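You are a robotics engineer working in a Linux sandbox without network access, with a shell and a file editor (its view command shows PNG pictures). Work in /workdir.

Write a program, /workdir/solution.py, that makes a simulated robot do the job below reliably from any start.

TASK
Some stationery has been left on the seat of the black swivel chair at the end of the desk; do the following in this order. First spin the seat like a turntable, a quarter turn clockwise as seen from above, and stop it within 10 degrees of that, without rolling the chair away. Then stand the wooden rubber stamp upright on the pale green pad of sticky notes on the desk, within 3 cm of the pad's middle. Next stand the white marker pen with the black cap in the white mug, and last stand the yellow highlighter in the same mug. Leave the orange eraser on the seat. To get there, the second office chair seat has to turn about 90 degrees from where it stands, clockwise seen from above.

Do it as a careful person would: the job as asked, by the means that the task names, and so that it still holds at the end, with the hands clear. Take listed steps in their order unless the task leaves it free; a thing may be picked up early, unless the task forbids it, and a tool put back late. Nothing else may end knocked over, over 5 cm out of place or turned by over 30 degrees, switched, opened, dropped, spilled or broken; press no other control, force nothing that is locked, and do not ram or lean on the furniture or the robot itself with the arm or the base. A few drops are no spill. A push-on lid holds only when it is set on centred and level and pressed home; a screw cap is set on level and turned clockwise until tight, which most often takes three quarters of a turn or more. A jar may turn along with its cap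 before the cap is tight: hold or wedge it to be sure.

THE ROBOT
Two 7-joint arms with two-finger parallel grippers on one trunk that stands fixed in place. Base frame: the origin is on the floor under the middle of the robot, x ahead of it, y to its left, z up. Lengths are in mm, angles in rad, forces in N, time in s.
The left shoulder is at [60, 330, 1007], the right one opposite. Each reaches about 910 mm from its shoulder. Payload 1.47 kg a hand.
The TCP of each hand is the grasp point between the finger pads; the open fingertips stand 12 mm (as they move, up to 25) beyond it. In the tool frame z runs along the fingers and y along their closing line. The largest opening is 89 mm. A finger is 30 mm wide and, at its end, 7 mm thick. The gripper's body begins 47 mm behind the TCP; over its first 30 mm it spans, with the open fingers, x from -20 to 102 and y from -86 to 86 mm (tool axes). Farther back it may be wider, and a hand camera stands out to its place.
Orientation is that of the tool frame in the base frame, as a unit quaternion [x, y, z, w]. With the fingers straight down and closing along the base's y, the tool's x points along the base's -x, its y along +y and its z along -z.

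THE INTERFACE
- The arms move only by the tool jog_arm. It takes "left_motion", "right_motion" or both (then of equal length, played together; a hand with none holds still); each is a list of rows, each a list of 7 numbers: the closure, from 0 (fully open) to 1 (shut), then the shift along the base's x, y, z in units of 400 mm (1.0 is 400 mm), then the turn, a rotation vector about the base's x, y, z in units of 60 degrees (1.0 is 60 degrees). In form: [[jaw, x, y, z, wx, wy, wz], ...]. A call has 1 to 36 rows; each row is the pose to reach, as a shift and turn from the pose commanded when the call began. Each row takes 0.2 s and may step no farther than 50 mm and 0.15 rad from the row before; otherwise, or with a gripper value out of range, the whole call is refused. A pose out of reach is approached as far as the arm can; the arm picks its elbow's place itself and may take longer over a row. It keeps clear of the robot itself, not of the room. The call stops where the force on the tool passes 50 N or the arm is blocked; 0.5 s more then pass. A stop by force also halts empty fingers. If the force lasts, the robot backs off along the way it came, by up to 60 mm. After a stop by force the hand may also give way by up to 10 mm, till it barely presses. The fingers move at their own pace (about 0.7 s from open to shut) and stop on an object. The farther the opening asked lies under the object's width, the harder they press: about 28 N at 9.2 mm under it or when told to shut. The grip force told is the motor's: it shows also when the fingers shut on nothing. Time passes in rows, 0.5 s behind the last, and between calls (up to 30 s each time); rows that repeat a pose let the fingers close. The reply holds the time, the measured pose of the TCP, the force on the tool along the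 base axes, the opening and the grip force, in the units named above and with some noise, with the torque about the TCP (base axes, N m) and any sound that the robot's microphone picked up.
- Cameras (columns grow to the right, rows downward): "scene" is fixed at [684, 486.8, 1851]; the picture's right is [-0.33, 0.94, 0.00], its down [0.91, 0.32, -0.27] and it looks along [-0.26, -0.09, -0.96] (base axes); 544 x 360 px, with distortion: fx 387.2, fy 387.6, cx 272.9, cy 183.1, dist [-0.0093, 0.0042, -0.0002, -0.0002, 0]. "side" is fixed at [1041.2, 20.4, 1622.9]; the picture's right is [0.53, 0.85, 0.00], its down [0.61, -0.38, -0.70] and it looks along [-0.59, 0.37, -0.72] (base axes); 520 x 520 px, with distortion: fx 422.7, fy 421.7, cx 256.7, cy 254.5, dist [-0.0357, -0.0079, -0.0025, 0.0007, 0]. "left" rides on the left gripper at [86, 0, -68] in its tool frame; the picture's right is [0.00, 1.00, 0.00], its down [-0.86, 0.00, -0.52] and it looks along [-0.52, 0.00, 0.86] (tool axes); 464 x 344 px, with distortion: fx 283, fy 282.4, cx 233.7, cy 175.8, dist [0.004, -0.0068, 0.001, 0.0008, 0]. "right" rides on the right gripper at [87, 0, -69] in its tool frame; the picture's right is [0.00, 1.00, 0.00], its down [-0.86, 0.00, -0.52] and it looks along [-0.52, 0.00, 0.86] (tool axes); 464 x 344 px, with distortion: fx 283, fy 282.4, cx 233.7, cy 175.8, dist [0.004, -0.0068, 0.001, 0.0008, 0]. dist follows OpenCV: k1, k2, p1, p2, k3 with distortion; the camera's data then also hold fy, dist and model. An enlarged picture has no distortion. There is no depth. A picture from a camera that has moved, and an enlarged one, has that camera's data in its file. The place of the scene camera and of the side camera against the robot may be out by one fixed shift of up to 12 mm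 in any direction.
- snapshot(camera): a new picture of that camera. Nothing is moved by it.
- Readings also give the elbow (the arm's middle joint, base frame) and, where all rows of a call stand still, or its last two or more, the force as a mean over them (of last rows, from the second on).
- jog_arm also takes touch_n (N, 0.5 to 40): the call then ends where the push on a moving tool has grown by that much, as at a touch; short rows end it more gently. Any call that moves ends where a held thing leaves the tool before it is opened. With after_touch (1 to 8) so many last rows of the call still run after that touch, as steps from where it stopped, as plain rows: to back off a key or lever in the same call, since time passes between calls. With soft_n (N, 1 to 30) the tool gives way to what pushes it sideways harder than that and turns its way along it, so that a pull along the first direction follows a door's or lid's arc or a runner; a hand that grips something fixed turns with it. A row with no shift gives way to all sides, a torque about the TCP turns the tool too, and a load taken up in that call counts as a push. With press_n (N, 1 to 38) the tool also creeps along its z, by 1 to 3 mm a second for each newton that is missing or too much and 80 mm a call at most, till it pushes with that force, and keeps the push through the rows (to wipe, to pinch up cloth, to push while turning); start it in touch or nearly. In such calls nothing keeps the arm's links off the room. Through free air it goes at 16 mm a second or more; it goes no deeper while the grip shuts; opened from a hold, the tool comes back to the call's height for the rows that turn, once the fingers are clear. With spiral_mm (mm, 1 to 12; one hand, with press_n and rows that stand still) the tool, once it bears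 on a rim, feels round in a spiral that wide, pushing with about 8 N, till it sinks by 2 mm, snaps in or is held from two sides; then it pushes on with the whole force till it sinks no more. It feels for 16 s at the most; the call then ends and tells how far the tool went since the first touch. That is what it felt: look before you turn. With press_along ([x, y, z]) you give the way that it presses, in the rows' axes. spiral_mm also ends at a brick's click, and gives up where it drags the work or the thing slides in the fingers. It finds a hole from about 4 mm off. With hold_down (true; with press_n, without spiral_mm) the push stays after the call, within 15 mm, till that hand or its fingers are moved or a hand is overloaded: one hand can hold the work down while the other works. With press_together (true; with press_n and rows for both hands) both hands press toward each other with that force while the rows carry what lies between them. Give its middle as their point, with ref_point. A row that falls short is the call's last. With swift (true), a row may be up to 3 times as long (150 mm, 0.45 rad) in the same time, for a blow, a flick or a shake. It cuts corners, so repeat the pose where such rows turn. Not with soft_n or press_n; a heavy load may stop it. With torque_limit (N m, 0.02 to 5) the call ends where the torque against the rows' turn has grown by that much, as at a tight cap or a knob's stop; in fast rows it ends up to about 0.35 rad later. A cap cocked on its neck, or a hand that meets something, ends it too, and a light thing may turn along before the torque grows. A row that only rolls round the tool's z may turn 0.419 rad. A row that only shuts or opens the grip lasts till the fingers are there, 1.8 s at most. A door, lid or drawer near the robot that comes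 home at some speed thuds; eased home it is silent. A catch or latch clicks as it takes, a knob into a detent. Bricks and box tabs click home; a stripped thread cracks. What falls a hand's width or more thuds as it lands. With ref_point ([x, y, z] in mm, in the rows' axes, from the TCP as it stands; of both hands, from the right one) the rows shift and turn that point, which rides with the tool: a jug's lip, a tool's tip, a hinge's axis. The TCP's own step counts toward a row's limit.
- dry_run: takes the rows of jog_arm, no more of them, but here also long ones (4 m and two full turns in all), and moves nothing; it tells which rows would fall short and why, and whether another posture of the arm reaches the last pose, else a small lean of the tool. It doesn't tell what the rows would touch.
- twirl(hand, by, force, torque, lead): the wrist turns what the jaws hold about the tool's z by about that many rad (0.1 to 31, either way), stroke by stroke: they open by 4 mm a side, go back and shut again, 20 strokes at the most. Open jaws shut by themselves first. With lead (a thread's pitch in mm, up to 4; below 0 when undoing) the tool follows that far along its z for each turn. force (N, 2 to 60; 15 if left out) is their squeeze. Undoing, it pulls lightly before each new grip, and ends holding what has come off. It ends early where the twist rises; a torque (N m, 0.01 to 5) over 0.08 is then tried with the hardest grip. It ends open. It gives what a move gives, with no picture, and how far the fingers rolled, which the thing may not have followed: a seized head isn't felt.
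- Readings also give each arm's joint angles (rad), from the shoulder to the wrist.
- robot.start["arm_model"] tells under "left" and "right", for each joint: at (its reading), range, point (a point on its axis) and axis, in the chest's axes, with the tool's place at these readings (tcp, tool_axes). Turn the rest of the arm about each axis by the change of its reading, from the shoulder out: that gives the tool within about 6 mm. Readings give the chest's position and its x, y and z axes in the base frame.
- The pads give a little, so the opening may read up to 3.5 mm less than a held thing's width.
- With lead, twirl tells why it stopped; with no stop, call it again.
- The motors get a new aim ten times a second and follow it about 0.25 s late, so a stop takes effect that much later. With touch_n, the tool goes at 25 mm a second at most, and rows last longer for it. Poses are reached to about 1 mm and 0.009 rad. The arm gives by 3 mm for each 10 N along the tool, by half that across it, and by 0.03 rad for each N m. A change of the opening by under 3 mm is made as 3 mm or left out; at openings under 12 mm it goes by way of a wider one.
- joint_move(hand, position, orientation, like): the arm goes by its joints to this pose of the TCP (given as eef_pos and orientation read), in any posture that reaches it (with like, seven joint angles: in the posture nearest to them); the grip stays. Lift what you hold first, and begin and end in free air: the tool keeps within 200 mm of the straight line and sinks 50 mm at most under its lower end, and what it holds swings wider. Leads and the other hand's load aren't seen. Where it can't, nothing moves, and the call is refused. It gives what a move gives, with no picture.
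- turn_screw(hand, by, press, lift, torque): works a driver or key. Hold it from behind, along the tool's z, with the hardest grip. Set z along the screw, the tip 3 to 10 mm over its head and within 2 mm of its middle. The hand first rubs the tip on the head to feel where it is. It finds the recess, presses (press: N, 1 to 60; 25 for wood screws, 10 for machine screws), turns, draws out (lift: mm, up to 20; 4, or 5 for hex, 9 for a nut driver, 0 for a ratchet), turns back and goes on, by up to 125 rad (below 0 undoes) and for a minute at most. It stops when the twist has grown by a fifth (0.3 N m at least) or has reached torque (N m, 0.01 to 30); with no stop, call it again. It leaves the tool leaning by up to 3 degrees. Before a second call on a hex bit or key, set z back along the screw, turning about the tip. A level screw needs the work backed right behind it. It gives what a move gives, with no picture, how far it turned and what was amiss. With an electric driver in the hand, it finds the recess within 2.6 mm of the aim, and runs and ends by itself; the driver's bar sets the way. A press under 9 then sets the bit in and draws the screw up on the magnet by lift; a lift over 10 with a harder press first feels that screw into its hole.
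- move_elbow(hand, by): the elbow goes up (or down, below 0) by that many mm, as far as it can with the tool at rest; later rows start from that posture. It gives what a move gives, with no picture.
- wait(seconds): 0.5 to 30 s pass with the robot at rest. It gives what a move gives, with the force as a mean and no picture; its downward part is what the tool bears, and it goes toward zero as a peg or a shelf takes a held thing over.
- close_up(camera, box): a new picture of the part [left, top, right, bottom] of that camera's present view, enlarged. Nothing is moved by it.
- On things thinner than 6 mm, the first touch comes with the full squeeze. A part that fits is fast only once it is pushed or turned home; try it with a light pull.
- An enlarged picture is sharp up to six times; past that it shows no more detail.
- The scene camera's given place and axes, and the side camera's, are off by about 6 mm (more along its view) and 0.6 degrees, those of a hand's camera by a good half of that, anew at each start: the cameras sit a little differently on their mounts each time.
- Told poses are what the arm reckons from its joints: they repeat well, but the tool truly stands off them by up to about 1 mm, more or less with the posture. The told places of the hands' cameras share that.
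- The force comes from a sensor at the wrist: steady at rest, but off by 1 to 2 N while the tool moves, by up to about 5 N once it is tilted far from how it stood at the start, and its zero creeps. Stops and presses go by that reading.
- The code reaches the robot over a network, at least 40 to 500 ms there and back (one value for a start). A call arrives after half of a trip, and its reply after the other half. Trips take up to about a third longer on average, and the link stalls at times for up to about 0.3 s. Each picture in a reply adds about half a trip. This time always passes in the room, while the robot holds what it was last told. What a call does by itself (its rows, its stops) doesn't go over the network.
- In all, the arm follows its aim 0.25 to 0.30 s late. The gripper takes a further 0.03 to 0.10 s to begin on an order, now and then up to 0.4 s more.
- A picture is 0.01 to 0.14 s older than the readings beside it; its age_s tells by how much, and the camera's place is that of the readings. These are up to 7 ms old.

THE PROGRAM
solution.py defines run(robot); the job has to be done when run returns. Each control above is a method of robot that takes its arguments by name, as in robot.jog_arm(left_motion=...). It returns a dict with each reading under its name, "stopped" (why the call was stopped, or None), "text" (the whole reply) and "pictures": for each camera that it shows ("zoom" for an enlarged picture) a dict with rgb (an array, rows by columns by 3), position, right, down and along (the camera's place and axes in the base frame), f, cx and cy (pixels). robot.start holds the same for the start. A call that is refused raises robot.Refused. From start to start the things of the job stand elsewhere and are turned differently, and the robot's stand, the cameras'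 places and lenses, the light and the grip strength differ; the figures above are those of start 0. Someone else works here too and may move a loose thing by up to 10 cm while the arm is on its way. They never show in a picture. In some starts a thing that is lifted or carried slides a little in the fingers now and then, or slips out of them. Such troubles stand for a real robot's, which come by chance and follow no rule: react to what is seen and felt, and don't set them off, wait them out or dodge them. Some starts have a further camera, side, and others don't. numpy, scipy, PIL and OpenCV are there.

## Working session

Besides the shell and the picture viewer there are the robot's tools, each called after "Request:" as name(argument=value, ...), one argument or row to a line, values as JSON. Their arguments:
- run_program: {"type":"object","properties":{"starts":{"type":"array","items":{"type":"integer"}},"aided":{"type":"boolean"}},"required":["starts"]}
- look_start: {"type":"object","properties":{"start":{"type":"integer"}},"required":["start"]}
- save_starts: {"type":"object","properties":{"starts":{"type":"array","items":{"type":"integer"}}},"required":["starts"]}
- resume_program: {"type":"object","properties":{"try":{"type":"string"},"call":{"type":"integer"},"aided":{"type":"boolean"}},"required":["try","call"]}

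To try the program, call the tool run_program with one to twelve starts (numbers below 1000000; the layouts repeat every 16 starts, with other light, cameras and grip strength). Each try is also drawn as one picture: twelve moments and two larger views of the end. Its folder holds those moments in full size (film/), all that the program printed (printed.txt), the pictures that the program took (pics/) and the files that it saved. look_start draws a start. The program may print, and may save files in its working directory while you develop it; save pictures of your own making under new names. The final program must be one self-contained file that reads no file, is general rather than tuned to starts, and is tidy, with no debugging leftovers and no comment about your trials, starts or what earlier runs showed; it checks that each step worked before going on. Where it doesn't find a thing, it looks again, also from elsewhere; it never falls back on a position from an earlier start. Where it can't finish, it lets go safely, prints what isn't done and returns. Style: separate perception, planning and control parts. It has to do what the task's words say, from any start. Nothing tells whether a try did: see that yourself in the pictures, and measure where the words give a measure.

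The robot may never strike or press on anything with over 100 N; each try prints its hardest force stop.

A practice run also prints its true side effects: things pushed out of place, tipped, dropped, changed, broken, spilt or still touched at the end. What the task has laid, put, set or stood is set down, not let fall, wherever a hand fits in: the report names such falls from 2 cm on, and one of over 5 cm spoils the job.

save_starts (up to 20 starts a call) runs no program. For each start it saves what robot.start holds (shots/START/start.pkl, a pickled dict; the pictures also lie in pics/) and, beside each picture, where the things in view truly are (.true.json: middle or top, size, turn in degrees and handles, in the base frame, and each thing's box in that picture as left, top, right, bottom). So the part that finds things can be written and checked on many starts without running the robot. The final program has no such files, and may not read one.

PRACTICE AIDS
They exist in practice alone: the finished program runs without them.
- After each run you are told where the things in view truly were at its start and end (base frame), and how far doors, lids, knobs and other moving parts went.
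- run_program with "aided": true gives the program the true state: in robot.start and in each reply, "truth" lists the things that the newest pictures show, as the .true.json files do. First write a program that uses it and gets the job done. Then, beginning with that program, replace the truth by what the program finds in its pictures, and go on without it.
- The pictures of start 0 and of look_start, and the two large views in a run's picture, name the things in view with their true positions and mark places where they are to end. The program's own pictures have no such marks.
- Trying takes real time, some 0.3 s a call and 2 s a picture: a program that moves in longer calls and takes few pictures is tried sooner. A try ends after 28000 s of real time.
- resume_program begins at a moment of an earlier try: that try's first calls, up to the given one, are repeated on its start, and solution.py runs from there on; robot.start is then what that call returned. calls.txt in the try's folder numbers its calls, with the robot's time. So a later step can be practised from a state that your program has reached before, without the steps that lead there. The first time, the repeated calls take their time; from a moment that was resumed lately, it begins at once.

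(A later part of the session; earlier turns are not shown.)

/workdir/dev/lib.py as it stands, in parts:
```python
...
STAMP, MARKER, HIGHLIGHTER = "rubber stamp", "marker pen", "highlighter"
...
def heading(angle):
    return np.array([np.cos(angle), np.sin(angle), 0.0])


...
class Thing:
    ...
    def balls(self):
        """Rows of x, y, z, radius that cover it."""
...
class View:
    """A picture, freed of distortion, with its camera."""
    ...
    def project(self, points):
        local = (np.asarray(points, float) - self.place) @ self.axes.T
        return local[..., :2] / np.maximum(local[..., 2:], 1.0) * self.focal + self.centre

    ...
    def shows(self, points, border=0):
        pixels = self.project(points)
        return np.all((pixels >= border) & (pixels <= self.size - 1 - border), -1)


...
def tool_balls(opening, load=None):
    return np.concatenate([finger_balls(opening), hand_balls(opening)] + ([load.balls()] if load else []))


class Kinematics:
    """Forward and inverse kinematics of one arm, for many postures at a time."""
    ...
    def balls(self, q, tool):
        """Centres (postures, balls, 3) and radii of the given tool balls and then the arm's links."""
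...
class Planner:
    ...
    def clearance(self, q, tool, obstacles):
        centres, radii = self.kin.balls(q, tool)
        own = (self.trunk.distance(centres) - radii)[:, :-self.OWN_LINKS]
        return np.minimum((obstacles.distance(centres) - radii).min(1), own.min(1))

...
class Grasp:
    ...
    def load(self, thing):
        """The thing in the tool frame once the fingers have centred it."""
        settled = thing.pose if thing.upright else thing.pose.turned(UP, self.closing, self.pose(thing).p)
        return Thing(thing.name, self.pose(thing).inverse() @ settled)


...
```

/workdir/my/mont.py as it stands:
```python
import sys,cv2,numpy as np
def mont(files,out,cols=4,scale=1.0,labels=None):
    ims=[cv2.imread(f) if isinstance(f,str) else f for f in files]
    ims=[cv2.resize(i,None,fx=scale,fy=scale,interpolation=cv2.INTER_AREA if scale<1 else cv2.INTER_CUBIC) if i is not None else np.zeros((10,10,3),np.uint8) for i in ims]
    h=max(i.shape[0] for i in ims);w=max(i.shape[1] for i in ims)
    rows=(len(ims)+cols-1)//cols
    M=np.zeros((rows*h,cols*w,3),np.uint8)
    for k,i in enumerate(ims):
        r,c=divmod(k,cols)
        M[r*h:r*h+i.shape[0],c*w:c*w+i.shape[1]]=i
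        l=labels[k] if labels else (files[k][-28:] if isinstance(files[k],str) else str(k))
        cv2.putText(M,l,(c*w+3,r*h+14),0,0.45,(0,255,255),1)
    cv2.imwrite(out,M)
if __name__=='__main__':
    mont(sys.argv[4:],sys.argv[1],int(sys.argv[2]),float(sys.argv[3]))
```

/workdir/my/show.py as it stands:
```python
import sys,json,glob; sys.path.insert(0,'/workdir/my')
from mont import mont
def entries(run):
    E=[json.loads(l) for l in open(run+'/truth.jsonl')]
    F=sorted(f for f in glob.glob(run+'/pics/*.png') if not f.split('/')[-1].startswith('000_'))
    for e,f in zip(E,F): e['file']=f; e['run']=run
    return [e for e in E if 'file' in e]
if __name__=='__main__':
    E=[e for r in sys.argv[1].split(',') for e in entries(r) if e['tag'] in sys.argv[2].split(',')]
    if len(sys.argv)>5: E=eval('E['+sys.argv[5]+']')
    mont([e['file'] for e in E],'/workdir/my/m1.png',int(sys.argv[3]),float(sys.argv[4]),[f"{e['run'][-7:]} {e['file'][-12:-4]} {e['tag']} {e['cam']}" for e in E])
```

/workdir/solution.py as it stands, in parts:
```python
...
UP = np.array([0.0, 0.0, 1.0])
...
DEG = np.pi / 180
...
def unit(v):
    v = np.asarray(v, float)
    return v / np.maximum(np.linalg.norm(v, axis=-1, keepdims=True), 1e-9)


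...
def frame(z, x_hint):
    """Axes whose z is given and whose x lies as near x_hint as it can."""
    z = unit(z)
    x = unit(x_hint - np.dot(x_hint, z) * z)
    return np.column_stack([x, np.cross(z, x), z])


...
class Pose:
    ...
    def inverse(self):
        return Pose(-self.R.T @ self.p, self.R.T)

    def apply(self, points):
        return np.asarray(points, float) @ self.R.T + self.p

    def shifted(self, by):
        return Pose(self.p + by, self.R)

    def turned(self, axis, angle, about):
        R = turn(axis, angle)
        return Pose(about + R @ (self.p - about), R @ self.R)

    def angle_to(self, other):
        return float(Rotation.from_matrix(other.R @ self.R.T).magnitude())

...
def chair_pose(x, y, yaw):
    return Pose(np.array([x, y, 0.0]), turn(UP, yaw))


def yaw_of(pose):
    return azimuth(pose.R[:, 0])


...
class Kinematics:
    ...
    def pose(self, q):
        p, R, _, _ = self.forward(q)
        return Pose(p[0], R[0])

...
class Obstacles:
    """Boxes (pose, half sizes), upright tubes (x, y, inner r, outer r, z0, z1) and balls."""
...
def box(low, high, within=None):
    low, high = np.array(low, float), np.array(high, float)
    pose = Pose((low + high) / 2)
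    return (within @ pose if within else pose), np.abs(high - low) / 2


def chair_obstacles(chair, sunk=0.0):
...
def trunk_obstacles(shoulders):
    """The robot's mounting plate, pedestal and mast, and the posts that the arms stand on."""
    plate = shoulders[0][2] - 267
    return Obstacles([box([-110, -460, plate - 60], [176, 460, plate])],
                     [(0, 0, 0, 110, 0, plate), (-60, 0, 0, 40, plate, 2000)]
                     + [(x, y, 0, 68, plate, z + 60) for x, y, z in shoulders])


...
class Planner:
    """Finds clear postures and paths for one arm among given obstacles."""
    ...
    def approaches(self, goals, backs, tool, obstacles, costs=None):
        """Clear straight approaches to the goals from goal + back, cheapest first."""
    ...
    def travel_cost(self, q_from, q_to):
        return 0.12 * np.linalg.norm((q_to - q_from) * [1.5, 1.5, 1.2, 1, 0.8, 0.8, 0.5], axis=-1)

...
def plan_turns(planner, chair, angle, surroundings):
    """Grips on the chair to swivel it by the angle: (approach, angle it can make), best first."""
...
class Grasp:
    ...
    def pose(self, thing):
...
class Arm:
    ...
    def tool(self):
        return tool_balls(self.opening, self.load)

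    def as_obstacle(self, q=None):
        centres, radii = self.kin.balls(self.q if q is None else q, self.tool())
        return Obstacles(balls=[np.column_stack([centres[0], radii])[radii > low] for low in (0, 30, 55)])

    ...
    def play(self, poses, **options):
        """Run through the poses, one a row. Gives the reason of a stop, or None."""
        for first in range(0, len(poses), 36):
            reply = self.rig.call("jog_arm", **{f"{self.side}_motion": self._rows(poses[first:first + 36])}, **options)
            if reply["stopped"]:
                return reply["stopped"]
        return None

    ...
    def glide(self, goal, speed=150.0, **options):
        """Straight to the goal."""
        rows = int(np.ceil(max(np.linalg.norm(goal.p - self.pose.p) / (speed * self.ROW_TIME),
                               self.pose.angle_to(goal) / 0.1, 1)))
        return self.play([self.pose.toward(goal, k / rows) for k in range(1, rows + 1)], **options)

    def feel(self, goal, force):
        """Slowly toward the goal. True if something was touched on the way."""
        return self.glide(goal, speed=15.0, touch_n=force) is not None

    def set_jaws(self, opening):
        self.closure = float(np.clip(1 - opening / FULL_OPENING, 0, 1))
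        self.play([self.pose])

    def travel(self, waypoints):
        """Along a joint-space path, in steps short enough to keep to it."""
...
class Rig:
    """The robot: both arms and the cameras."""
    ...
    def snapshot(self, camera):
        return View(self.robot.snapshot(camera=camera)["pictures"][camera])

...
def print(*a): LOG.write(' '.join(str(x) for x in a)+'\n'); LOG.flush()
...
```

View /workdir/my/m1.png

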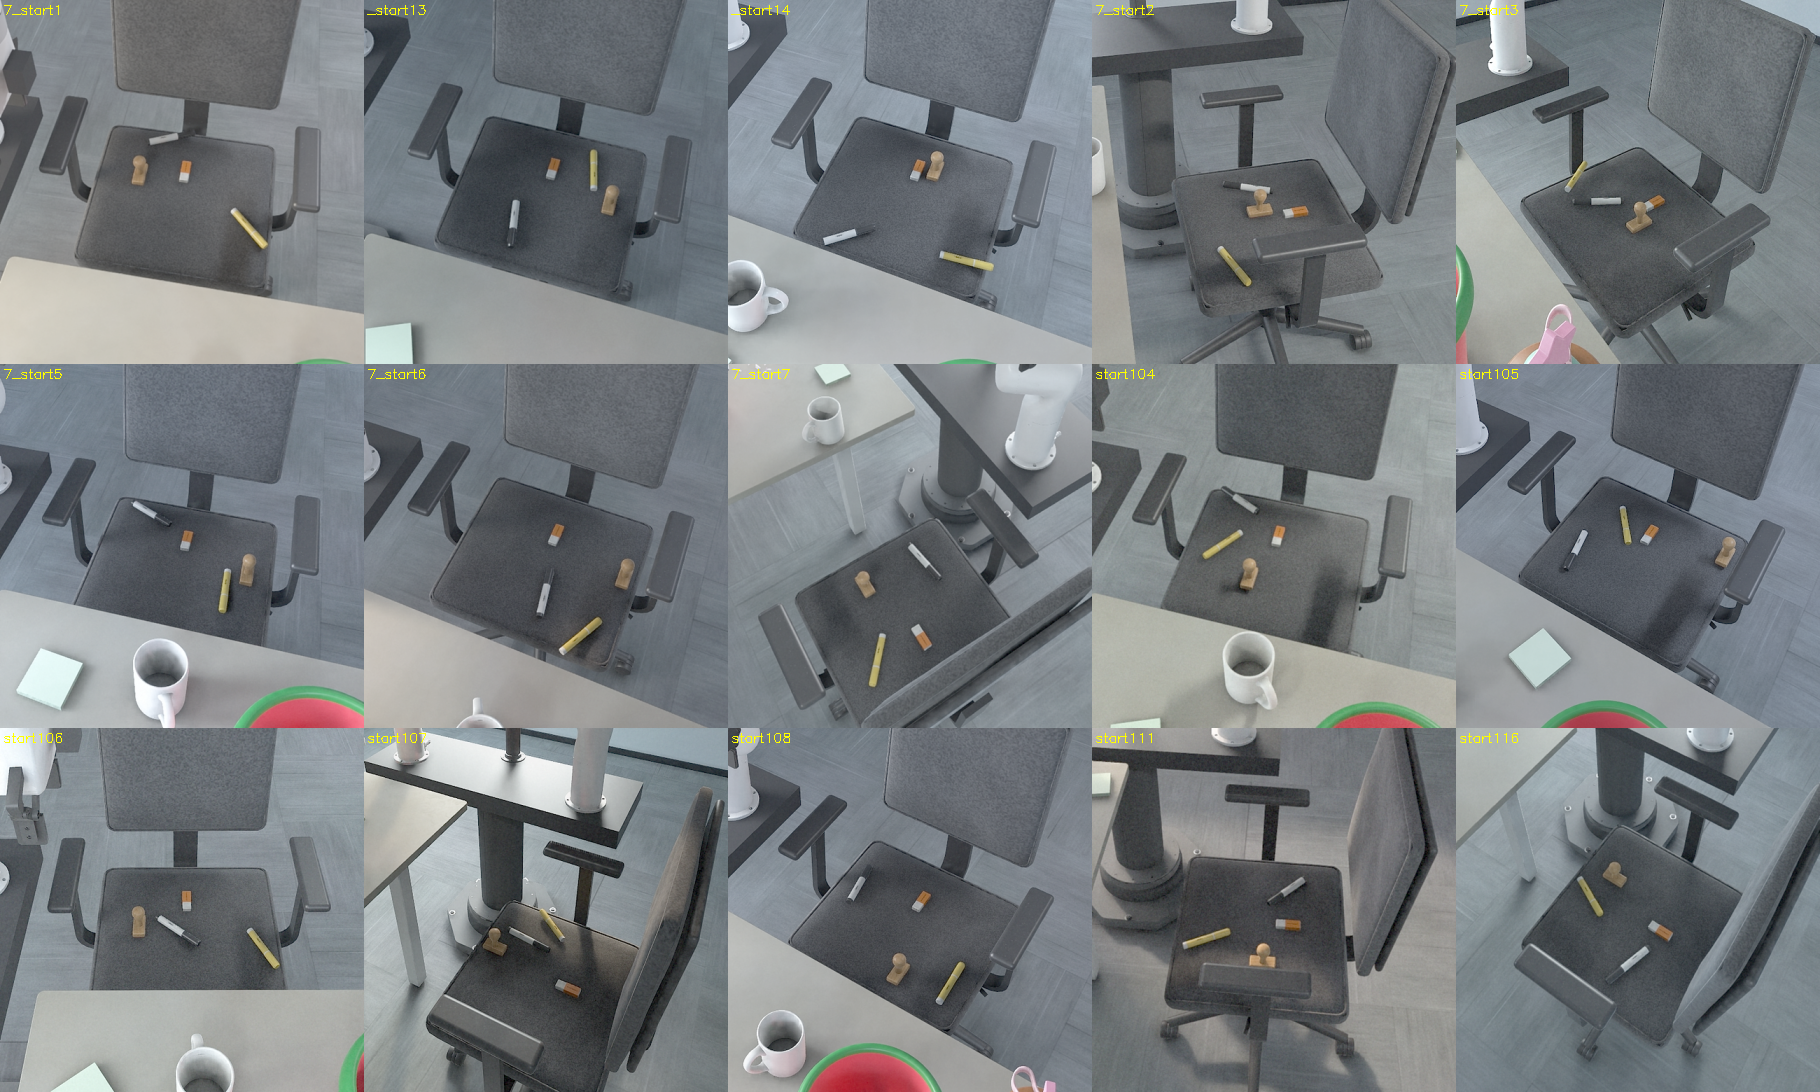

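```bash
cd /workdir; cat > dev/spy.py <<'EOF'

import json
np.set_printoptions(precision=1,suppress=True,linewidth=200)
LOG=open('log.txt','w')
def log(*a): LOG.write(' '.join(str(x) for x in a)+'\n'); LOG.flush()
EOF
cat > dev/x4.py <<'EOF'
def run(robot):
    rig=Rig(robot); L,Rt=rig.arms
    trunk=trunk_obstacles([a.kin.shoulder for a in rig.arms]); P=Planner(L.kin,trunk)
    C='second office chair seat'
    def chair():
        t=[t for t in robot.snapshot(camera='scene')['truth'] if t['name']==C][0]
        return chair_pose(*t['pivot'][:2],(t['now']-90)*DEG)
    c=chair(); desk=Obstacles([box([230,-2000,700],[2000,70,850])])
    def go(ways,ob):
        for w in sorted(ways[:40],key=lambda w:w.cost+P.travel_cost(L.q,w.q))[:8]:
            path=P.path(L.q,w.q,L.tool(),ob)
            if path is not None and L.travel(path) is None: return w
    ob=lambda: chair_obstacles(c)+desk+Rt.as_obstacle()
    w=plan_turns(P,c,-90*DEG,desk+Rt.as_obstacle())[0][0]; go([w],ob()); L.glide(w.goal,60); L.set_jaws(0)
    for k in range(8): L.play([L.pose.turned(UP,-90*DEG/8*s,c.p) for s in np.linspace(0,1,8)[1:]])
    L.set_jaws(89); L.glide(L.pose.shifted(-110*L.pose.R[:,2]),100); L.set_jaws(0)
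    for x,z in ((0,575),(0,555),(0,535),(0,520),(0,620),(0,700),(0,800),(0,900),(0,990),(-60,600),(-120,600),(-180,600),(-180,800)):
        c=chair(); d=c.R[:,1]; zz=unit(d-.6*UP); R=frame(zz,UP)
        tip=c.apply([x,130,z]); g=Pose(tip-25*zz,R)
        if np.linalg.norm(L.pose.p-g.p)<230 and L.pose.angle_to(g)<.3: L.glide(g,100)
        else: go(P.approaches([g],[0*UP],L.tool(),ob()),ob())
        t=L.feel(g.shifted(130*d),1.5); c2=chair()
        print(x,z,t,c2.inverse().apply(L.pose.apply([0,0,25])),L.force,round(yaw_of(c2)/DEG,1),c2.p)
        L.glide(g,100)
EOF
cat src/[a-d]_*.py dev/spy.py dev/x4.py > solution.py
```

```text
(no output)
```

Request:
run_program(
  starts=[0],
  aided=true,
)

```text
start 0: the program ran to its end; ended at 168 s after 88 calls; force stops 0; side effects: none; picture: runs/009_start0/film.png
truly, at the start (base frame, mm): second office chair seat middle [500.0, 550.0, 591.0], turned to 90.0 degrees (shut 0.0, open 90.0); rubber stamp middle [663.0, 439.0, 505.0], turned -90.0 degrees; sticky notes middle [463.0, 28.0, 755.0], turned 25.0 degrees; marker pen middle [356.0, 414.0, 475.0], turned -136.0 degrees; mug middle [626.0, 23.0, 797.0], turned -27.0 degrees; highlighter middle [375.0, 262.0, 474.0], turned -118.0 degrees
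truly, at the end (base frame, mm): second office chair seat middle [599.0, 439.0, 591.0], turned to -6.8 degrees (shut 0.0, open 90.0); rubber stamp middle [469.0, 291.0, 505.0], turned 173.0 degrees; sticky notes middle [463.0, 28.0, 755.0], turned 25.0 degrees; marker pen middle [481.0, 599.0, 475.0], turned 127.0 degrees; mug middle [626.0, 23.0, 797.0], turned -27.0 degrees; highlighter middle [326.0, 596.0, 474.0], turned 146.0 degrees; eraser middle [559.0, 444.0, 472.0], turned 173.0 degrees
truly, parts that move: second office chair seat turns from 0 (shut) to 90 (open) degrees: 90 at the start, -6.8 to 90 on the way, -6.8 at the end
0 575 True [ -0.7 179.9 575.3] [-0.5 -1.2  0. ] -89.3 [500. 450.   0.]
0 555 True [  0.  213.8 554.4] [-1.1 -1.  -0.4] -89.3 [500. 450.   0.]
0 535 True [ -0.  221.9 534.4] [-0.5 -0.9  0.5] -89.3 [500. 450.   0.]
0 520 True [  0.6 221.  520.2] [-1.3 -1.   0.9] -89.3 [500. 450.   0.]
0 620 True [ -1.5 183.6 620.4] [-0.7 -1.2  0.5] -89.3 [500. 450.   0.]
0 700 True [  0.4 191.3 700.5] [-0.7 -1.   0.6] -89.3 [500. 450.   0.]
0 800 True [ -0.3 200.  800.8] [-0.4 -0.8  0.5] -89.3 [500. 450.   0.]
0 900 True [  1.7 208.9 900. ] [-0.7 -0.9  0.4] -89.0 [500. 450.   0.]
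0 990 True [  0.  216.9 989.8] [-1.3 -1.4  0.6] -89.0 [500. 450.   0.]
-60 600 True [-60.3 182.2 600.1] [-0.9 -0.6  0.6] -89.0 [500. 450.   0.]
-120 600 True [-120.1  182.4  600.4] [-0.9 -0.9  0.4] -89.1 [500. 450.   0.]
-180 600 True [-192.   181.3  599.9] [-0.6 -1.1  0.6] -96.1 [500. 452.   0.]
-180 800 True [-182.   199.4  799.8] [-0.5 -0.8  0.9] -96.8 [500. 452.   0.]
```

```bash
cd /workdir; cat > dev/data.py <<'EOF'
import sys,json,glob,pickle,cv2,numpy as np
sys.path.insert(0,'/workdir/my')
from show import entries
from mont import mont
np.set_printoptions(precision=2,suppress=True,linewidth=200)
def picture(f):
    p=json.load(open(f[:-4]+'.json')); p['rgb']=cv2.imread(f)[...,::-1].copy(); return p
def records(pattern='/workdir/runs/00[678]_*',tags=None):
    out=[]
    for r in sorted(glob.glob(pattern)):
        T={}
        for e in entries(r):
            for t in e['truth']: T[t['name']]=t
            e['T']=dict(T); e['seen']={t['name'] for t in e['truth']}; e['zoom']='zoom' in e['file']
            e['id']=r.split('start')[-1]+':'+e['file'].split('/')[-1][:-4]
            if tags is None or e['tag'] in tags: out.append(e)
    return out
def starts():
    out=[]
    for d in sorted(glob.glob('/workdir/shots/*'),key=lambda d:int(d.split('/')[-1])):
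        T={}
        for f in glob.glob(d+'/pics/*.true.json'):
            for t in json.load(open(f))['things']: T[t['name']]=t
        out.append((int(d.split('/')[-1]),pickle.load(open(d+'/start.pkl','rb')),T))
    return out
EOF
cat > dev/t8.py <<'EOF'
from lib import *
from data import *
import collections
S=collections.defaultdict(list)
def samp(v,P):
    uv=v.project(np.atleast_2d(P))
    if not v.shows(np.atleast_2d(P),3).all(): return None
    uv=uv.round().astype(int); c=np.median(v.rgb[uv[:,1],uv[:,0]].astype(float),0)+4
    return [np.log(c[0]/c[1]),np.log(c[1]/c[2]),np.log(c.mean())]
g=np.array([[x,y,0] for x in(-1,0,1) for y in(-1,0,1)],float)
for e in records(tags=('survey','hover','target')):
    v=View(picture(e['file'])); T=e['T']
    def add(k,P):
        c=samp(v,P)
        if c is not None: S[k].append(c)
        return c
    if e['tag']!='target':
        for n,k,offs in ((HIGHLIGHTER,'yellow',(-40,-30,30,40)),(MARKER,'white',(-45,-35,0)),(MARKER,'cap',(30,40,50)),('eraser','eraser+',(8,15,20)),('eraser','eraser-',(-22,-24,-26))):
            if n in e['seen'] and T[n]['centre'][2]<490: add(k,[np.array(T[n]['centre'])+o*heading(T[n]['yaw']*DEG) for o in offs])
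        if STAMP in e['seen'] and T[STAMP]['centre'][2]<520: add('wood',np.array(T[STAMP]['handles'][0])+g*5)
    else:
        if T[STAMP]['centre'][2]<700 and 'sticky notes' in e['seen']:
            p=np.array(T['sticky notes']['centre']); a=add('pad',p+g*18); b=add('desk',p+[[65*np.cos(t),65*np.sin(t),-5] for t in np.arange(0,6.2,.5)])
            if a and b: S['pad-desk'].append(np.array(a)-b)
for k,x in S.items():
    x=np.array(x); print(k,len(x))
    for i,n in enumerate(('rg','gb','lum')): print('    ',n,np.percentile(x[:,i],[0,3,25,50,75,97,100]))
EOF
cd dev; python3 t8.py
```

```text
yellow 202
     rg [-0.04  0.03  0.08  0.1   0.12  0.16  0.17]
     gb [0.2  0.43 0.67 0.75 0.79 0.86 0.96]
     lum [3.56 3.89 4.25 4.47 4.67 4.99 5.04]
white 165
     rg [-0.13 -0.09 -0.06 -0.04 -0.03  0.01  0.03]
     gb [-0.1  -0.08 -0.04 -0.02  0.    0.05  0.11]
     lum [1.39 4.53 4.78 4.95 5.15 5.37 5.56]
cap 161
     rg [-0.23 -0.15 -0.08 -0.04 -0.03  0.04  0.08]
     gb [-0.19 -0.14 -0.09 -0.05 -0.03  0.06  0.1 ]
     lum [2.83 2.94 3.31 3.57 3.86 4.29 4.61]
eraser+ 210
     rg [-0.17 -0.1  -0.06 -0.04 -0.01  0.04  0.45]
     gb [-0.11 -0.08 -0.03  0.    0.01  0.09  0.51]
     lum [3.18 3.73 4.61 4.71 4.84 5.08 5.34]
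eraser- 201
     rg [-0.2  -0.01  0.57  0.61  0.65  0.72  0.76]
     gb [-0.15  0.    0.71  0.82  0.97  1.22  1.58]
     lum [2.34 3.83 4.05 4.15 4.3  4.56 4.8 ]
wood 84
     rg [0.18 0.19 0.23 0.25 0.27 0.38 0.41]
     gb [0.24 0.27 0.35 0.38 0.41 0.53 0.57]
     lum [3.58 3.78 4.24 4.38 4.52 4.89 5.04]
pad 42
     rg [-0.19 -0.18 -0.15 -0.14 -0.12 -0.08 -0.08]
     gb [0.01 0.02 0.07 0.08 0.1  0.15 0.16]
     lum [4.91 4.94 5.08 5.18 5.25 5.45 5.51]
desk 42
     rg [-0.05 -0.05 -0.03 -0.01  0.    0.04  0.05]
     gb [-0.04 -0.03  0.03  0.04  0.06  0.11  0.13]
     lum [4.44 4.46 4.6  4.69 4.81 4.98 5.03]
pad-desk 42
     rg [-0.17 -0.16 -0.13 -0.12 -0.11 -0.09 -0.08]
     gb [0.01 0.01 0.03 0.04 0.05 0.06 0.07]
     lum [0.4  0.42 0.44 0.46 0.5  0.57 0.6 ]
```

```bash
cd /workdir/dev; cat > t9.py <<'EOF'
from lib import *
from data import *
ims=[];lab=[]
for e in records(tags=('hover','survey')):
    if not e['zoom'] or MARKER not in e['seen']: continue
    t=e['T'][MARKER]; v=View(picture(e['file'])); c=np.array(t['centre']); a=heading(t['yaw']*DEG)
    if c[2]>490 or not v.shows(np.array([c+70*a,c-70*a])).all(): continue
    if e['T'][STAMP]['centre'][2]<700: continue
    P=c+np.arange(-30,30,.6)[:,None,None]*np.cross(UP,a)+np.arange(-90,90,.6)[None,:,None]*a
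    uv=v.project(P).astype(np.float32); ims.append((255*(cv2.remap(v.rgb,uv[...,0],uv[...,1],cv2.INTER_LINEAR)[...,::-1]/255)**.7).astype(np.uint8)); lab.append(e['id'][:7]+e['tag'])
mont(ims[:54],'../my/m1.png',6,1,lab)
EOF
python3 t9.py
```

```text
(no output)
```

View /workdir/my/m1.png

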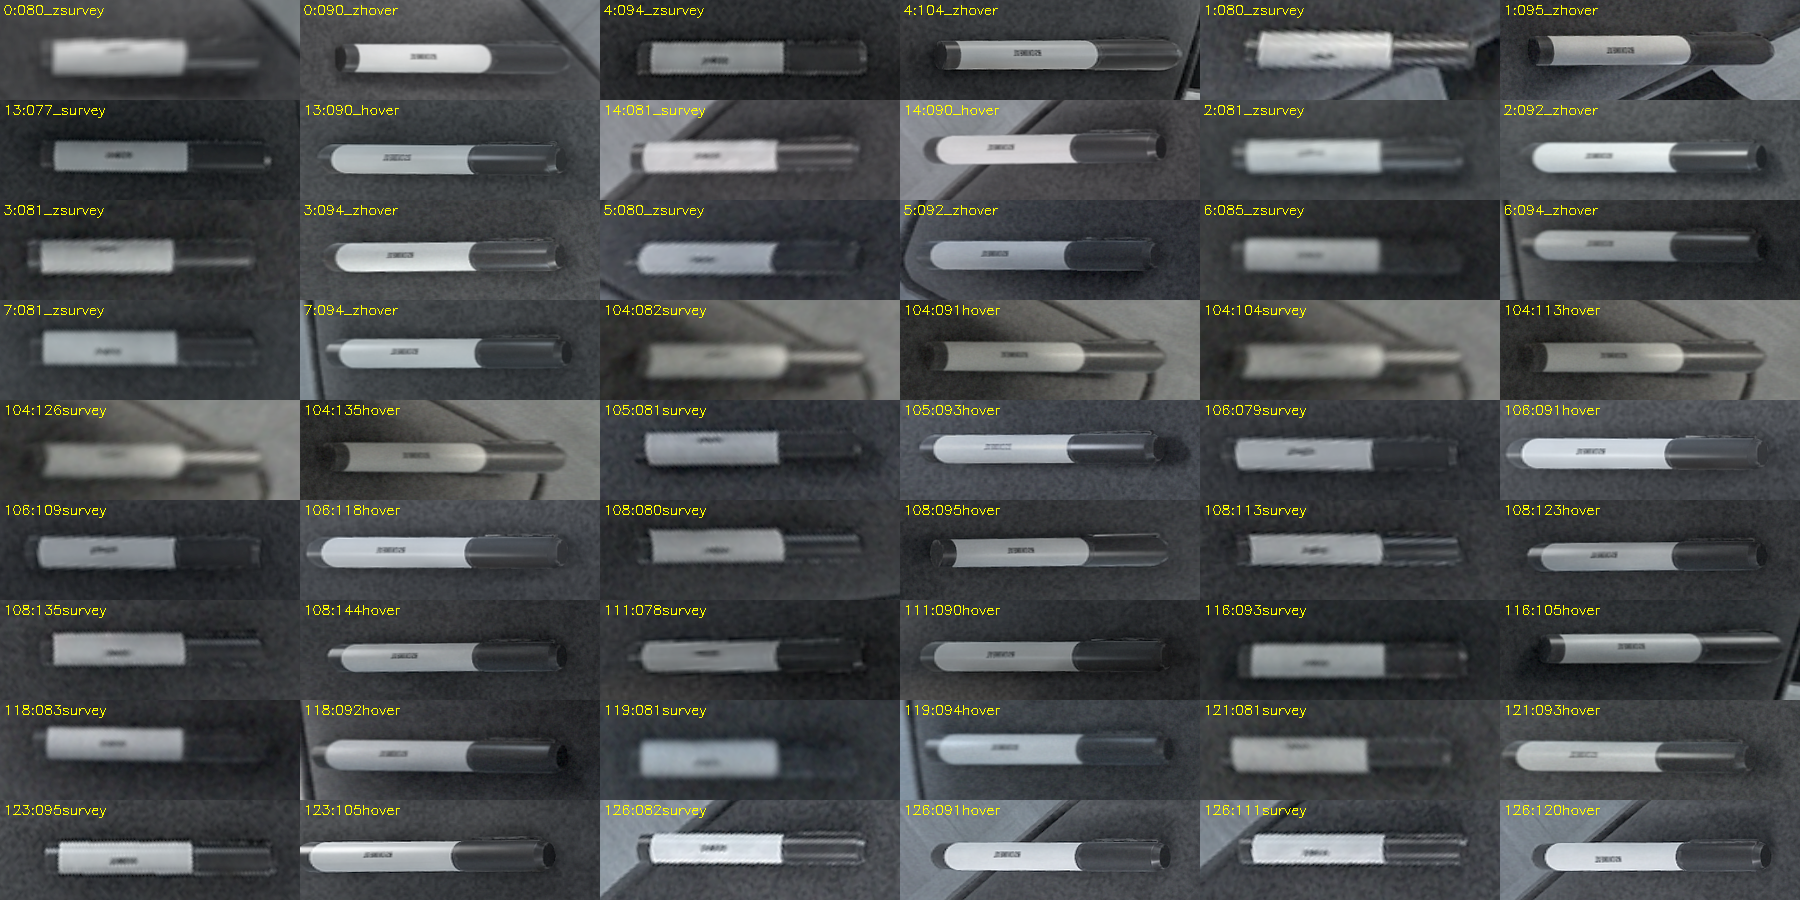

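Request:
save_starts(
  starts=[107,104,109,110,112,113,114,115,117,120,122,124,125,127,128,130],
)

```text
shots/107: start.pkl, pics/000_scene.true.json, pics/000_right.true.json, pics/000_left.true.json, pics/000_side.true.json
shots/104: start.pkl, pics/000_scene.true.json, pics/000_right.true.json, pics/000_left.true.json, pics/000_side.true.json
shots/109: start.pkl, pics/000_scene.true.json, pics/000_right.true.json, pics/000_left.true.json, pics/000_side.true.json
shots/110: start.pkl, pics/000_scene.true.json, pics/000_right.true.json, pics/000_left.true.json, pics/000_side.true.json
shots/112: start.pkl, pics/000_scene.true.json, pics/000_right.true.json, pics/000_left.true.json, pics/000_side.true.json
shots/113: start.pkl, pics/000_scene.true.json, pics/000_right.true.json, pics/000_left.true.json, pics/000_side.true.json
shots/114: start.pkl, pics/000_scene.true.json, pics/000_right.true.json, pics/000_left.true.json, pics/000_side.true.json
shots/115: start.pkl, pics/000_scene.true.json, pics/000_right.true.json, pics/000_left.true.json, pics/000_side.true.json
shots/117: start.pkl, pics/000_scene.true.json, pics/000_right.true.json, pics/000_left.true.json, pics/000_side.true.json
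shots/120: start.pkl, pics/000_scene.true.json, pics/000_right.true.json, pics/000_left.true.json, pics/000_side.true.json
shots/122: start.pkl, pics/000_scene.true.json, pics/000_right.true.json, pics/000_left.true.json, pics/000_side.true.json
shots/124: start.pkl, pics/000_scene.true.json, pics/000_right.true.json, pics/000_left.true.json, pics/000_side.true.json
shots/125: start.pkl, pics/000_scene.true.json, pics/000_right.true.json, pics/000_left.true.json, pics/000_side.true.json
shots/127: start.pkl, pics/000_scene.true.json, pics/000_right.true.json, pics/000_left.true.json, pics/000_side.true.json
shots/128: start.pkl, pics/000_scene.true.json, pics/000_right.true.json, pics/000_left.true.json, pics/000_side.true.json
shots/130: start.pkl, pics/000_scene.true.json, pics/000_right.true.json, pics/000_left.true.json, pics/000_side.true.json
```

```bash
cd /workdir/dev; python3 - <<'EOF'
from data import *
for s,d,T in starts():
    print(s,T['second office chair seat']['pivot'][:2],list(d['pictures']),d['left_eef_pos'],d['right_eef_pos'],d['chest position'],d['pictures']['left']['f'])
EOF
```

```text
0 [500.0, 450.0] ['scene', 'right', 'left', 'side'] [444.8, 489.0, 1201.0] [318.6, 31.3, 1176.9] [0.2, -0.0, 1007.0] 283.0
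1 [500.0, 450.0] ['scene', 'right', 'left', 'side'] [295.7, 425.1, 1205.5] [319.0, 30.6, 1176.4] [-0.1, -0.1, 1006.9] 283.0
2 [600.0, 250.0] ['scene', 'right', 'left', 'side'] [315.6, 231.3, 1238.5] [312.4, -68.9, 1239.0] [0.1, -0.1, 1007.1] 283.0
3 [500.0, 450.0] ['scene', 'right', 'left', 'side'] [302.0, 351.0, 1236.3] [391.9, 8.1, 1176.6] [-0.0, 0.1, 1007.1] 283.0
4 [500.0, 400.0] ['scene', 'right', 'left', 'side'] [257.9, 384.3, 1275.8] [318.2, 29.8, 1177.4] [0.0, -0.1, 1007.0] 283.0
5 [500.0, 450.0] ['scene', 'right', 'left', 'side'] [375.8, 516.3, 1238.0] [320.5, 7.5, 1247.5] [-0.1, 0.1, 1007.0] 283.0
6 [500.0, 450.0] ['scene', 'right', 'left', 'side'] [349.9, 444.5, 1233.5] [316.6, 48.9, 1177.7] [-0.1, -0.1, 1007.0] 283.0
7 [500.0, 450.0] ['scene', 'right', 'left', 'side'] [259.8, 383.9, 1219.4] [317.1, 50.0, 1177.3] [0.0, 0.0, 1006.9] 283.0
8 [500.0, 450.0] ['scene', 'right', 'left', 'side'] [263.6, 288.8, 1290.9] [319.1, 34.9, 1176.9] [-0.0, 0.2, 1007.1] 283.0
9 [500.0, 450.0] ['scene', 'right', 'left', 'side'] [306.8, 453.1, 1212.4] [320.1, 18.3, 1202.4] [-0.0, -0.1, 1007.1] 283.0
10 [500.0, 450.0] ['scene', 'right', 'left', 'side'] [265.2, 288.1, 1234.1] [318.5, 30.8, 1177.2] [0.1, -0.1, 1007.2] 283.0
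11 [500.0, 400.0] ['scene', 'right', 'left', 'side'] [262.2, 290.8, 1293.5] [319.6, 5.4, 1224.1] [0.1, -0.1, 1006.8] 283.0
12 [500.0, 450.0] ['scene', 'right', 'left', 'side'] [258.2, 384.4, 1242.0] [318.7, 33.3, 1176.6] [0.0, -0.2, 1007.0] 283.0
13 [600.0, 250.0] ['scene', 'right', 'left', 'side'] [395.3, 242.1, 1225.9] [308.3, -86.2, 1281.5] [-0.1, 0.2, 1007.1] 283.0
14 [600.0, 250.0] ['scene', 'right', 'left', 'side'] [336.2, 200.7, 1257.4] [318.6, -27.2, 1176.9] [-0.1, 0.0, 1006.9] 283.0
15 [500.0, 450.0] ['scene', 'right', 'left', 'side'] [251.3, 299.5, 1292.7] [320.8, 1.1, 1230.2] [0.0, 0.0, 1006.9] 283.0
104 [500.0, 450.0] ['scene', 'right', 'left', 'side'] [342.8, 489.2, 1200.9] [319.9, 21.8, 1176.9] [-0.1, -0.1, 1007.1] 283.0
107 [500.0, 400.0] ['scene', 'right', 'left', 'side'] [217.7, 325.4, 1301.2] [319.2, 25.9, 1176.7] [-0.2, -0.1, 1007.1] 283.0
109 [600.0, 250.0] ['scene', 'right', 'left', 'side'] [341.4, 191.7, 1241.6] [312.6, -70.9, 1265.8] [-0.0, -0.1, 1007.0] 283.0
110 [600.0, 250.0] ['scene', 'right', 'left', 'side'] [322.7, 221.2, 1281.6] [319.3, -23.3, 1177.1] [-0.1, 0.0, 1006.9] 283.0
112 [500.0, 450.0] ['scene', 'right', 'left', 'side'] [261.2, 382.1, 1248.6] [315.5, 52.9, 1177.5] [0.1, 0.2, 1007.0] 283.0
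113 [500.0, 450.0] ['scene', 'right', 'left', 'side'] [212.3, 328.6, 1297.1] [318.5, 37.5, 1176.8] [-0.0, -0.1, 1006.8] 283.0
114 [600.0, 250.0] ['scene', 'right', 'left', 'side'] [305.0, 245.5, 1226.0] [319.0, -30.0, 1176.5] [-0.1, 0.1, 1007.0] 283.0
115 [500.0, 450.0] ['scene', 'right', 'left', 'side'] [287.9, 362.3, 1200.0] [320.1, 4.1, 1252.7] [0.1, 0.1, 1007.0] 283.0
117 [500.0, 450.0] ['scene', 'right', 'left', 'side'] [296.9, 406.2, 1257.3] [318.0, 43.1, 1176.5] [0.0, -0.1, 1007.0] 283.0
120 [500.0, 450.0] ['scene', 'right', 'left', 'side'] [344.6, 420.9, 1230.2] [319.1, 27.0, 1176.8] [0.0, 0.1, 1007.1] 283.0
122 [500.0, 450.0] ['scene', 'right', 'left', 'side'] [297.4, 433.3, 1256.1] [320.4, 11.2, 1176.8] [0.0, -0.0, 1007.0] 283.0
124 [500.0, 450.0] ['scene', 'right', 'left', 'side'] [152.9, 608.7, 1269.5] [320.3, 9.2, 1176.8] [0.1, 0.0, 1006.9] 283.0
125 [600.0, 250.0] ['scene', 'right', 'left', 'side'] [324.6, 219.7, 1211.6] [311.8, -74.5, 1265.4] [-0.1, 0.0, 1007.1] 283.0
127 [500.0, 450.0] ['scene', 'right', 'left', 'side'] [215.0, 327.5, 1306.9] [318.7, 32.2, 1176.6] [-0.1, 0.0, 1007.0] 283.0
128 [500.0, 450.0] ['scene', 'right', 'left', 'side'] [351.3, 499.4, 1198.4] [317.6, 41.6, 1177.5] [0.1, -0.0, 1007.0] 283.0
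130 [600.0, 250.0] ['scene', 'right', 'left', 'side'] [291.1, 261.8, 1227.2] [312.9, -68.9, 1258.8] [-0.0, 0.1, 1006.9] 283.0
```

```bash
cd /workdir/dev; cat > t10.py <<'EOF'
from lib import *
from data import *
import time
for s,d,T in starts():
    if s not in (107,11,4,124,113): continue
    K={k:Kinematics(d,k) for k in('left','right')}; P=Planner(K['left'],trunk_obstacles([k.shoulder for k in K.values()]))
    pv=T['second office chair seat']['pivot']; c=chair_pose(pv[0],pv[1],0); tool=tool_balls(89)
    C,r=K['right'].balls(np.array(d['right_joint angles']),tool); other=Obstacles(balls=[np.column_stack([C[0],r])[r>low] for low in (0,30,55)])
    desk=Obstacles([box([pv[0]-270,-2000,700],[2000,pv[1]-380,750])])
    W=plan_turns(P,c,-90*DEG,desk+other); q0=np.array(d['left_joint angles']); ob=chair_obstacles(c)+desk+other
    print(s,q0,P.clearance(q0[None],tool,ob),len(W))
    for w,m in W[:5]:
        t=time.time(); p=P.path(q0,w.q,tool,ob); print('  ',round(m/DEG),round(w.cost,1),w.goal.p,w.goal.R[:,2],w.q,P.clearance(w.q[None],tool,ob),p and len(p),round(time.time()-t,2))
print(K['left'].limits.T); print(K['left'].points)
EOF
python3 t10.py
```

```text
4 [-1.06 -0.68  0.3   1.61  0.23  2.17  2.45] [114.41] 161
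   -74 1.6 [219. 475. 656.] [ 0.   -0.42 -0.91] [-1.13  0.05  0.1   2.71  0.3   0.79  0.28] [18.] 2 0.46
   -74 1.6 [219. 475. 656.] [ 0.   -0.42 -0.91] [-0.87  0.05 -0.16  2.7   0.32  0.8   0.27] [18.] 2 0.45
   -74 1.6 [219. 475. 656.] [ 0.   -0.42 -0.91] [-1.78  0.06  0.74  2.71  0.25  0.78  0.32] [18.] 2 0.44
   -74 1.6 [219. 475. 656.] [ 0.   -0.42 -0.91] [-1.83  0.06  0.79  2.71  0.25  0.78  0.33] [18.] 2 0.44
   -74 1.7 [219. 475. 656.] [ 0.   -0.42 -0.91] [-0.22  0.07 -0.8   2.7   0.37  0.81  0.23] [18.] 2 0.45
11 [ 1.04 -0.63 -0.32  1.51 -0.24  2.22 -2.52] [126.69] 161
   -74 1.6 [219. 475. 656.] [ 0.   -0.42 -0.91] [-1.13  0.04  0.1   2.71  0.3   0.8   0.28] [18.] None 0.63
   -74 1.6 [219. 475. 656.] [ 0.   -0.42 -0.91] [-0.87  0.04 -0.16  2.7   0.32  0.8   0.27] [18.] None 0.63
   -74 1.6 [219. 475. 656.] [ 0.   -0.42 -0.91] [-1.78  0.06  0.74  2.71  0.25  0.79  0.32] [18.] None 0.64
   -74 1.6 [219. 475. 656.] [ 0.   -0.42 -0.91] [-1.83  0.06  0.79  2.71  0.25  0.78  0.33] [18.] None 0.64
   -74 1.7 [219. 475. 656.] [ 0.   -0.42 -0.91] [-0.22  0.07 -0.8   2.7   0.37  0.81  0.23] [18.] None 0.62
107 [ 0.93 -0.72 -0.25  1.52 -0.23  2.32 -2.56] [175.8] 161
   -74 1.6 [219. 475. 656.] [ 0.   -0.42 -0.91] [-1.13  0.05  0.1   2.71  0.3   0.79  0.28] [18.] None 0.64
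   -74 1.6 [219. 475. 656.] [ 0.   -0.42 -0.91] [-0.87  0.05 -0.16  2.7   0.32  0.8   0.27] [18.] None 0.67
   -74 1.6 [219. 475. 656.] [ 0.   -0.42 -0.91] [-1.78  0.06  0.74  2.71  0.25  0.78  0.32] [18.] None 0.64
   -74 1.6 [219. 475. 656.] [ 0.   -0.42 -0.91] [-1.83  0.06  0.79  2.71  0.25  0.78  0.33] [18.] None 0.65
   -74 1.7 [219. 475. 656.] [ 0.   -0.42 -0.91] [-0.22  0.07 -0.8   2.7   0.38  0.81  0.23] [18.] None 0.65
113 [-1.09 -0.78  0.28  1.54  0.27  2.35  2.44] [70.54] 195
   -90 0.5 [219. 525. 656.] [ 0.   -0.21 -0.98] [-0.87 -0.07 -0.13  2.8   0.18  0.59  0.41] [43.95] 2 0.45
   -90 0.5 [219. 525. 656.] [ 0.   -0.21 -0.98] [-1.14 -0.07  0.14  2.8   0.22  0.6   0.38] [43.95] 2 0.45
   -90 0.5 [219. 525. 656.] [ 0.   -0.21 -0.98] [-0.29 -0.1  -0.73  2.81  0.08  0.59  0.48] [43.95] 2 0.42
   -90 0.6 [219. 525. 656.] [ 0.   -0.21 -0.98] [-0.25 -0.1  -0.78  2.81  0.07  0.59  0.49] [43.95] 2 0.41
   -90 0.6 [219. 525. 656.] [ 0.   -0.21 -0.98] [-1.88 -0.11  0.91  2.8   0.36  0.62  0.28] [43.95] 2 0.48
124 [-2.   -0.44  0.44  1.49  0.2   2.05  1.64] [181.1] 194
   -90 0.5 [219. 525. 656.] [ 0.   -0.21 -0.98] [-0.87 -0.07 -0.13  2.8   0.19  0.59  0.41] [43.95] 2 0.34
   -90 0.5 [219. 525. 656.] [ 0.   -0.21 -0.98] [-1.14 -0.07  0.14  2.8   0.22  0.6   0.38] [43.95] 2 0.34
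   -90 0.5 [219. 525. 656.] [ 0.   -0.21 -0.98] [-0.29 -0.1  -0.73  2.81  0.08  0.59  0.48] [43.95] 2 0.35
   -90 0.6 [219. 525. 656.] [ 0.   -0.21 -0.98] [-0.25 -0.1  -0.78  2.81  0.07  0.59  0.49] [43.95] 2 0.37
   -90 0.6 [219. 525. 656.] [ 0.   -0.21 -0.98] [-1.88 -0.11  0.91  2.8   0.36  0.62  0.28] [43.95] 2 0.34
[[-3.05 -2.02 -3.05 -0.05 -3.05 -1.66 -3.05]
 [ 3.05  2.06  3.05  3.16  3.05  3.11  3.05]]
[[  60.17  329.99 1006.9 ]
 [  60.17  329.99 1006.9 ]
 [ 111.94  216.48 1272.  ]
 [ 114.25  264.88 1292.3 ]
 [ 148.01  533.17 1516.3 ]
 [ 148.01  533.17 1516.3 ]
 [ 153.02  608.97 1419.3 ]]
```

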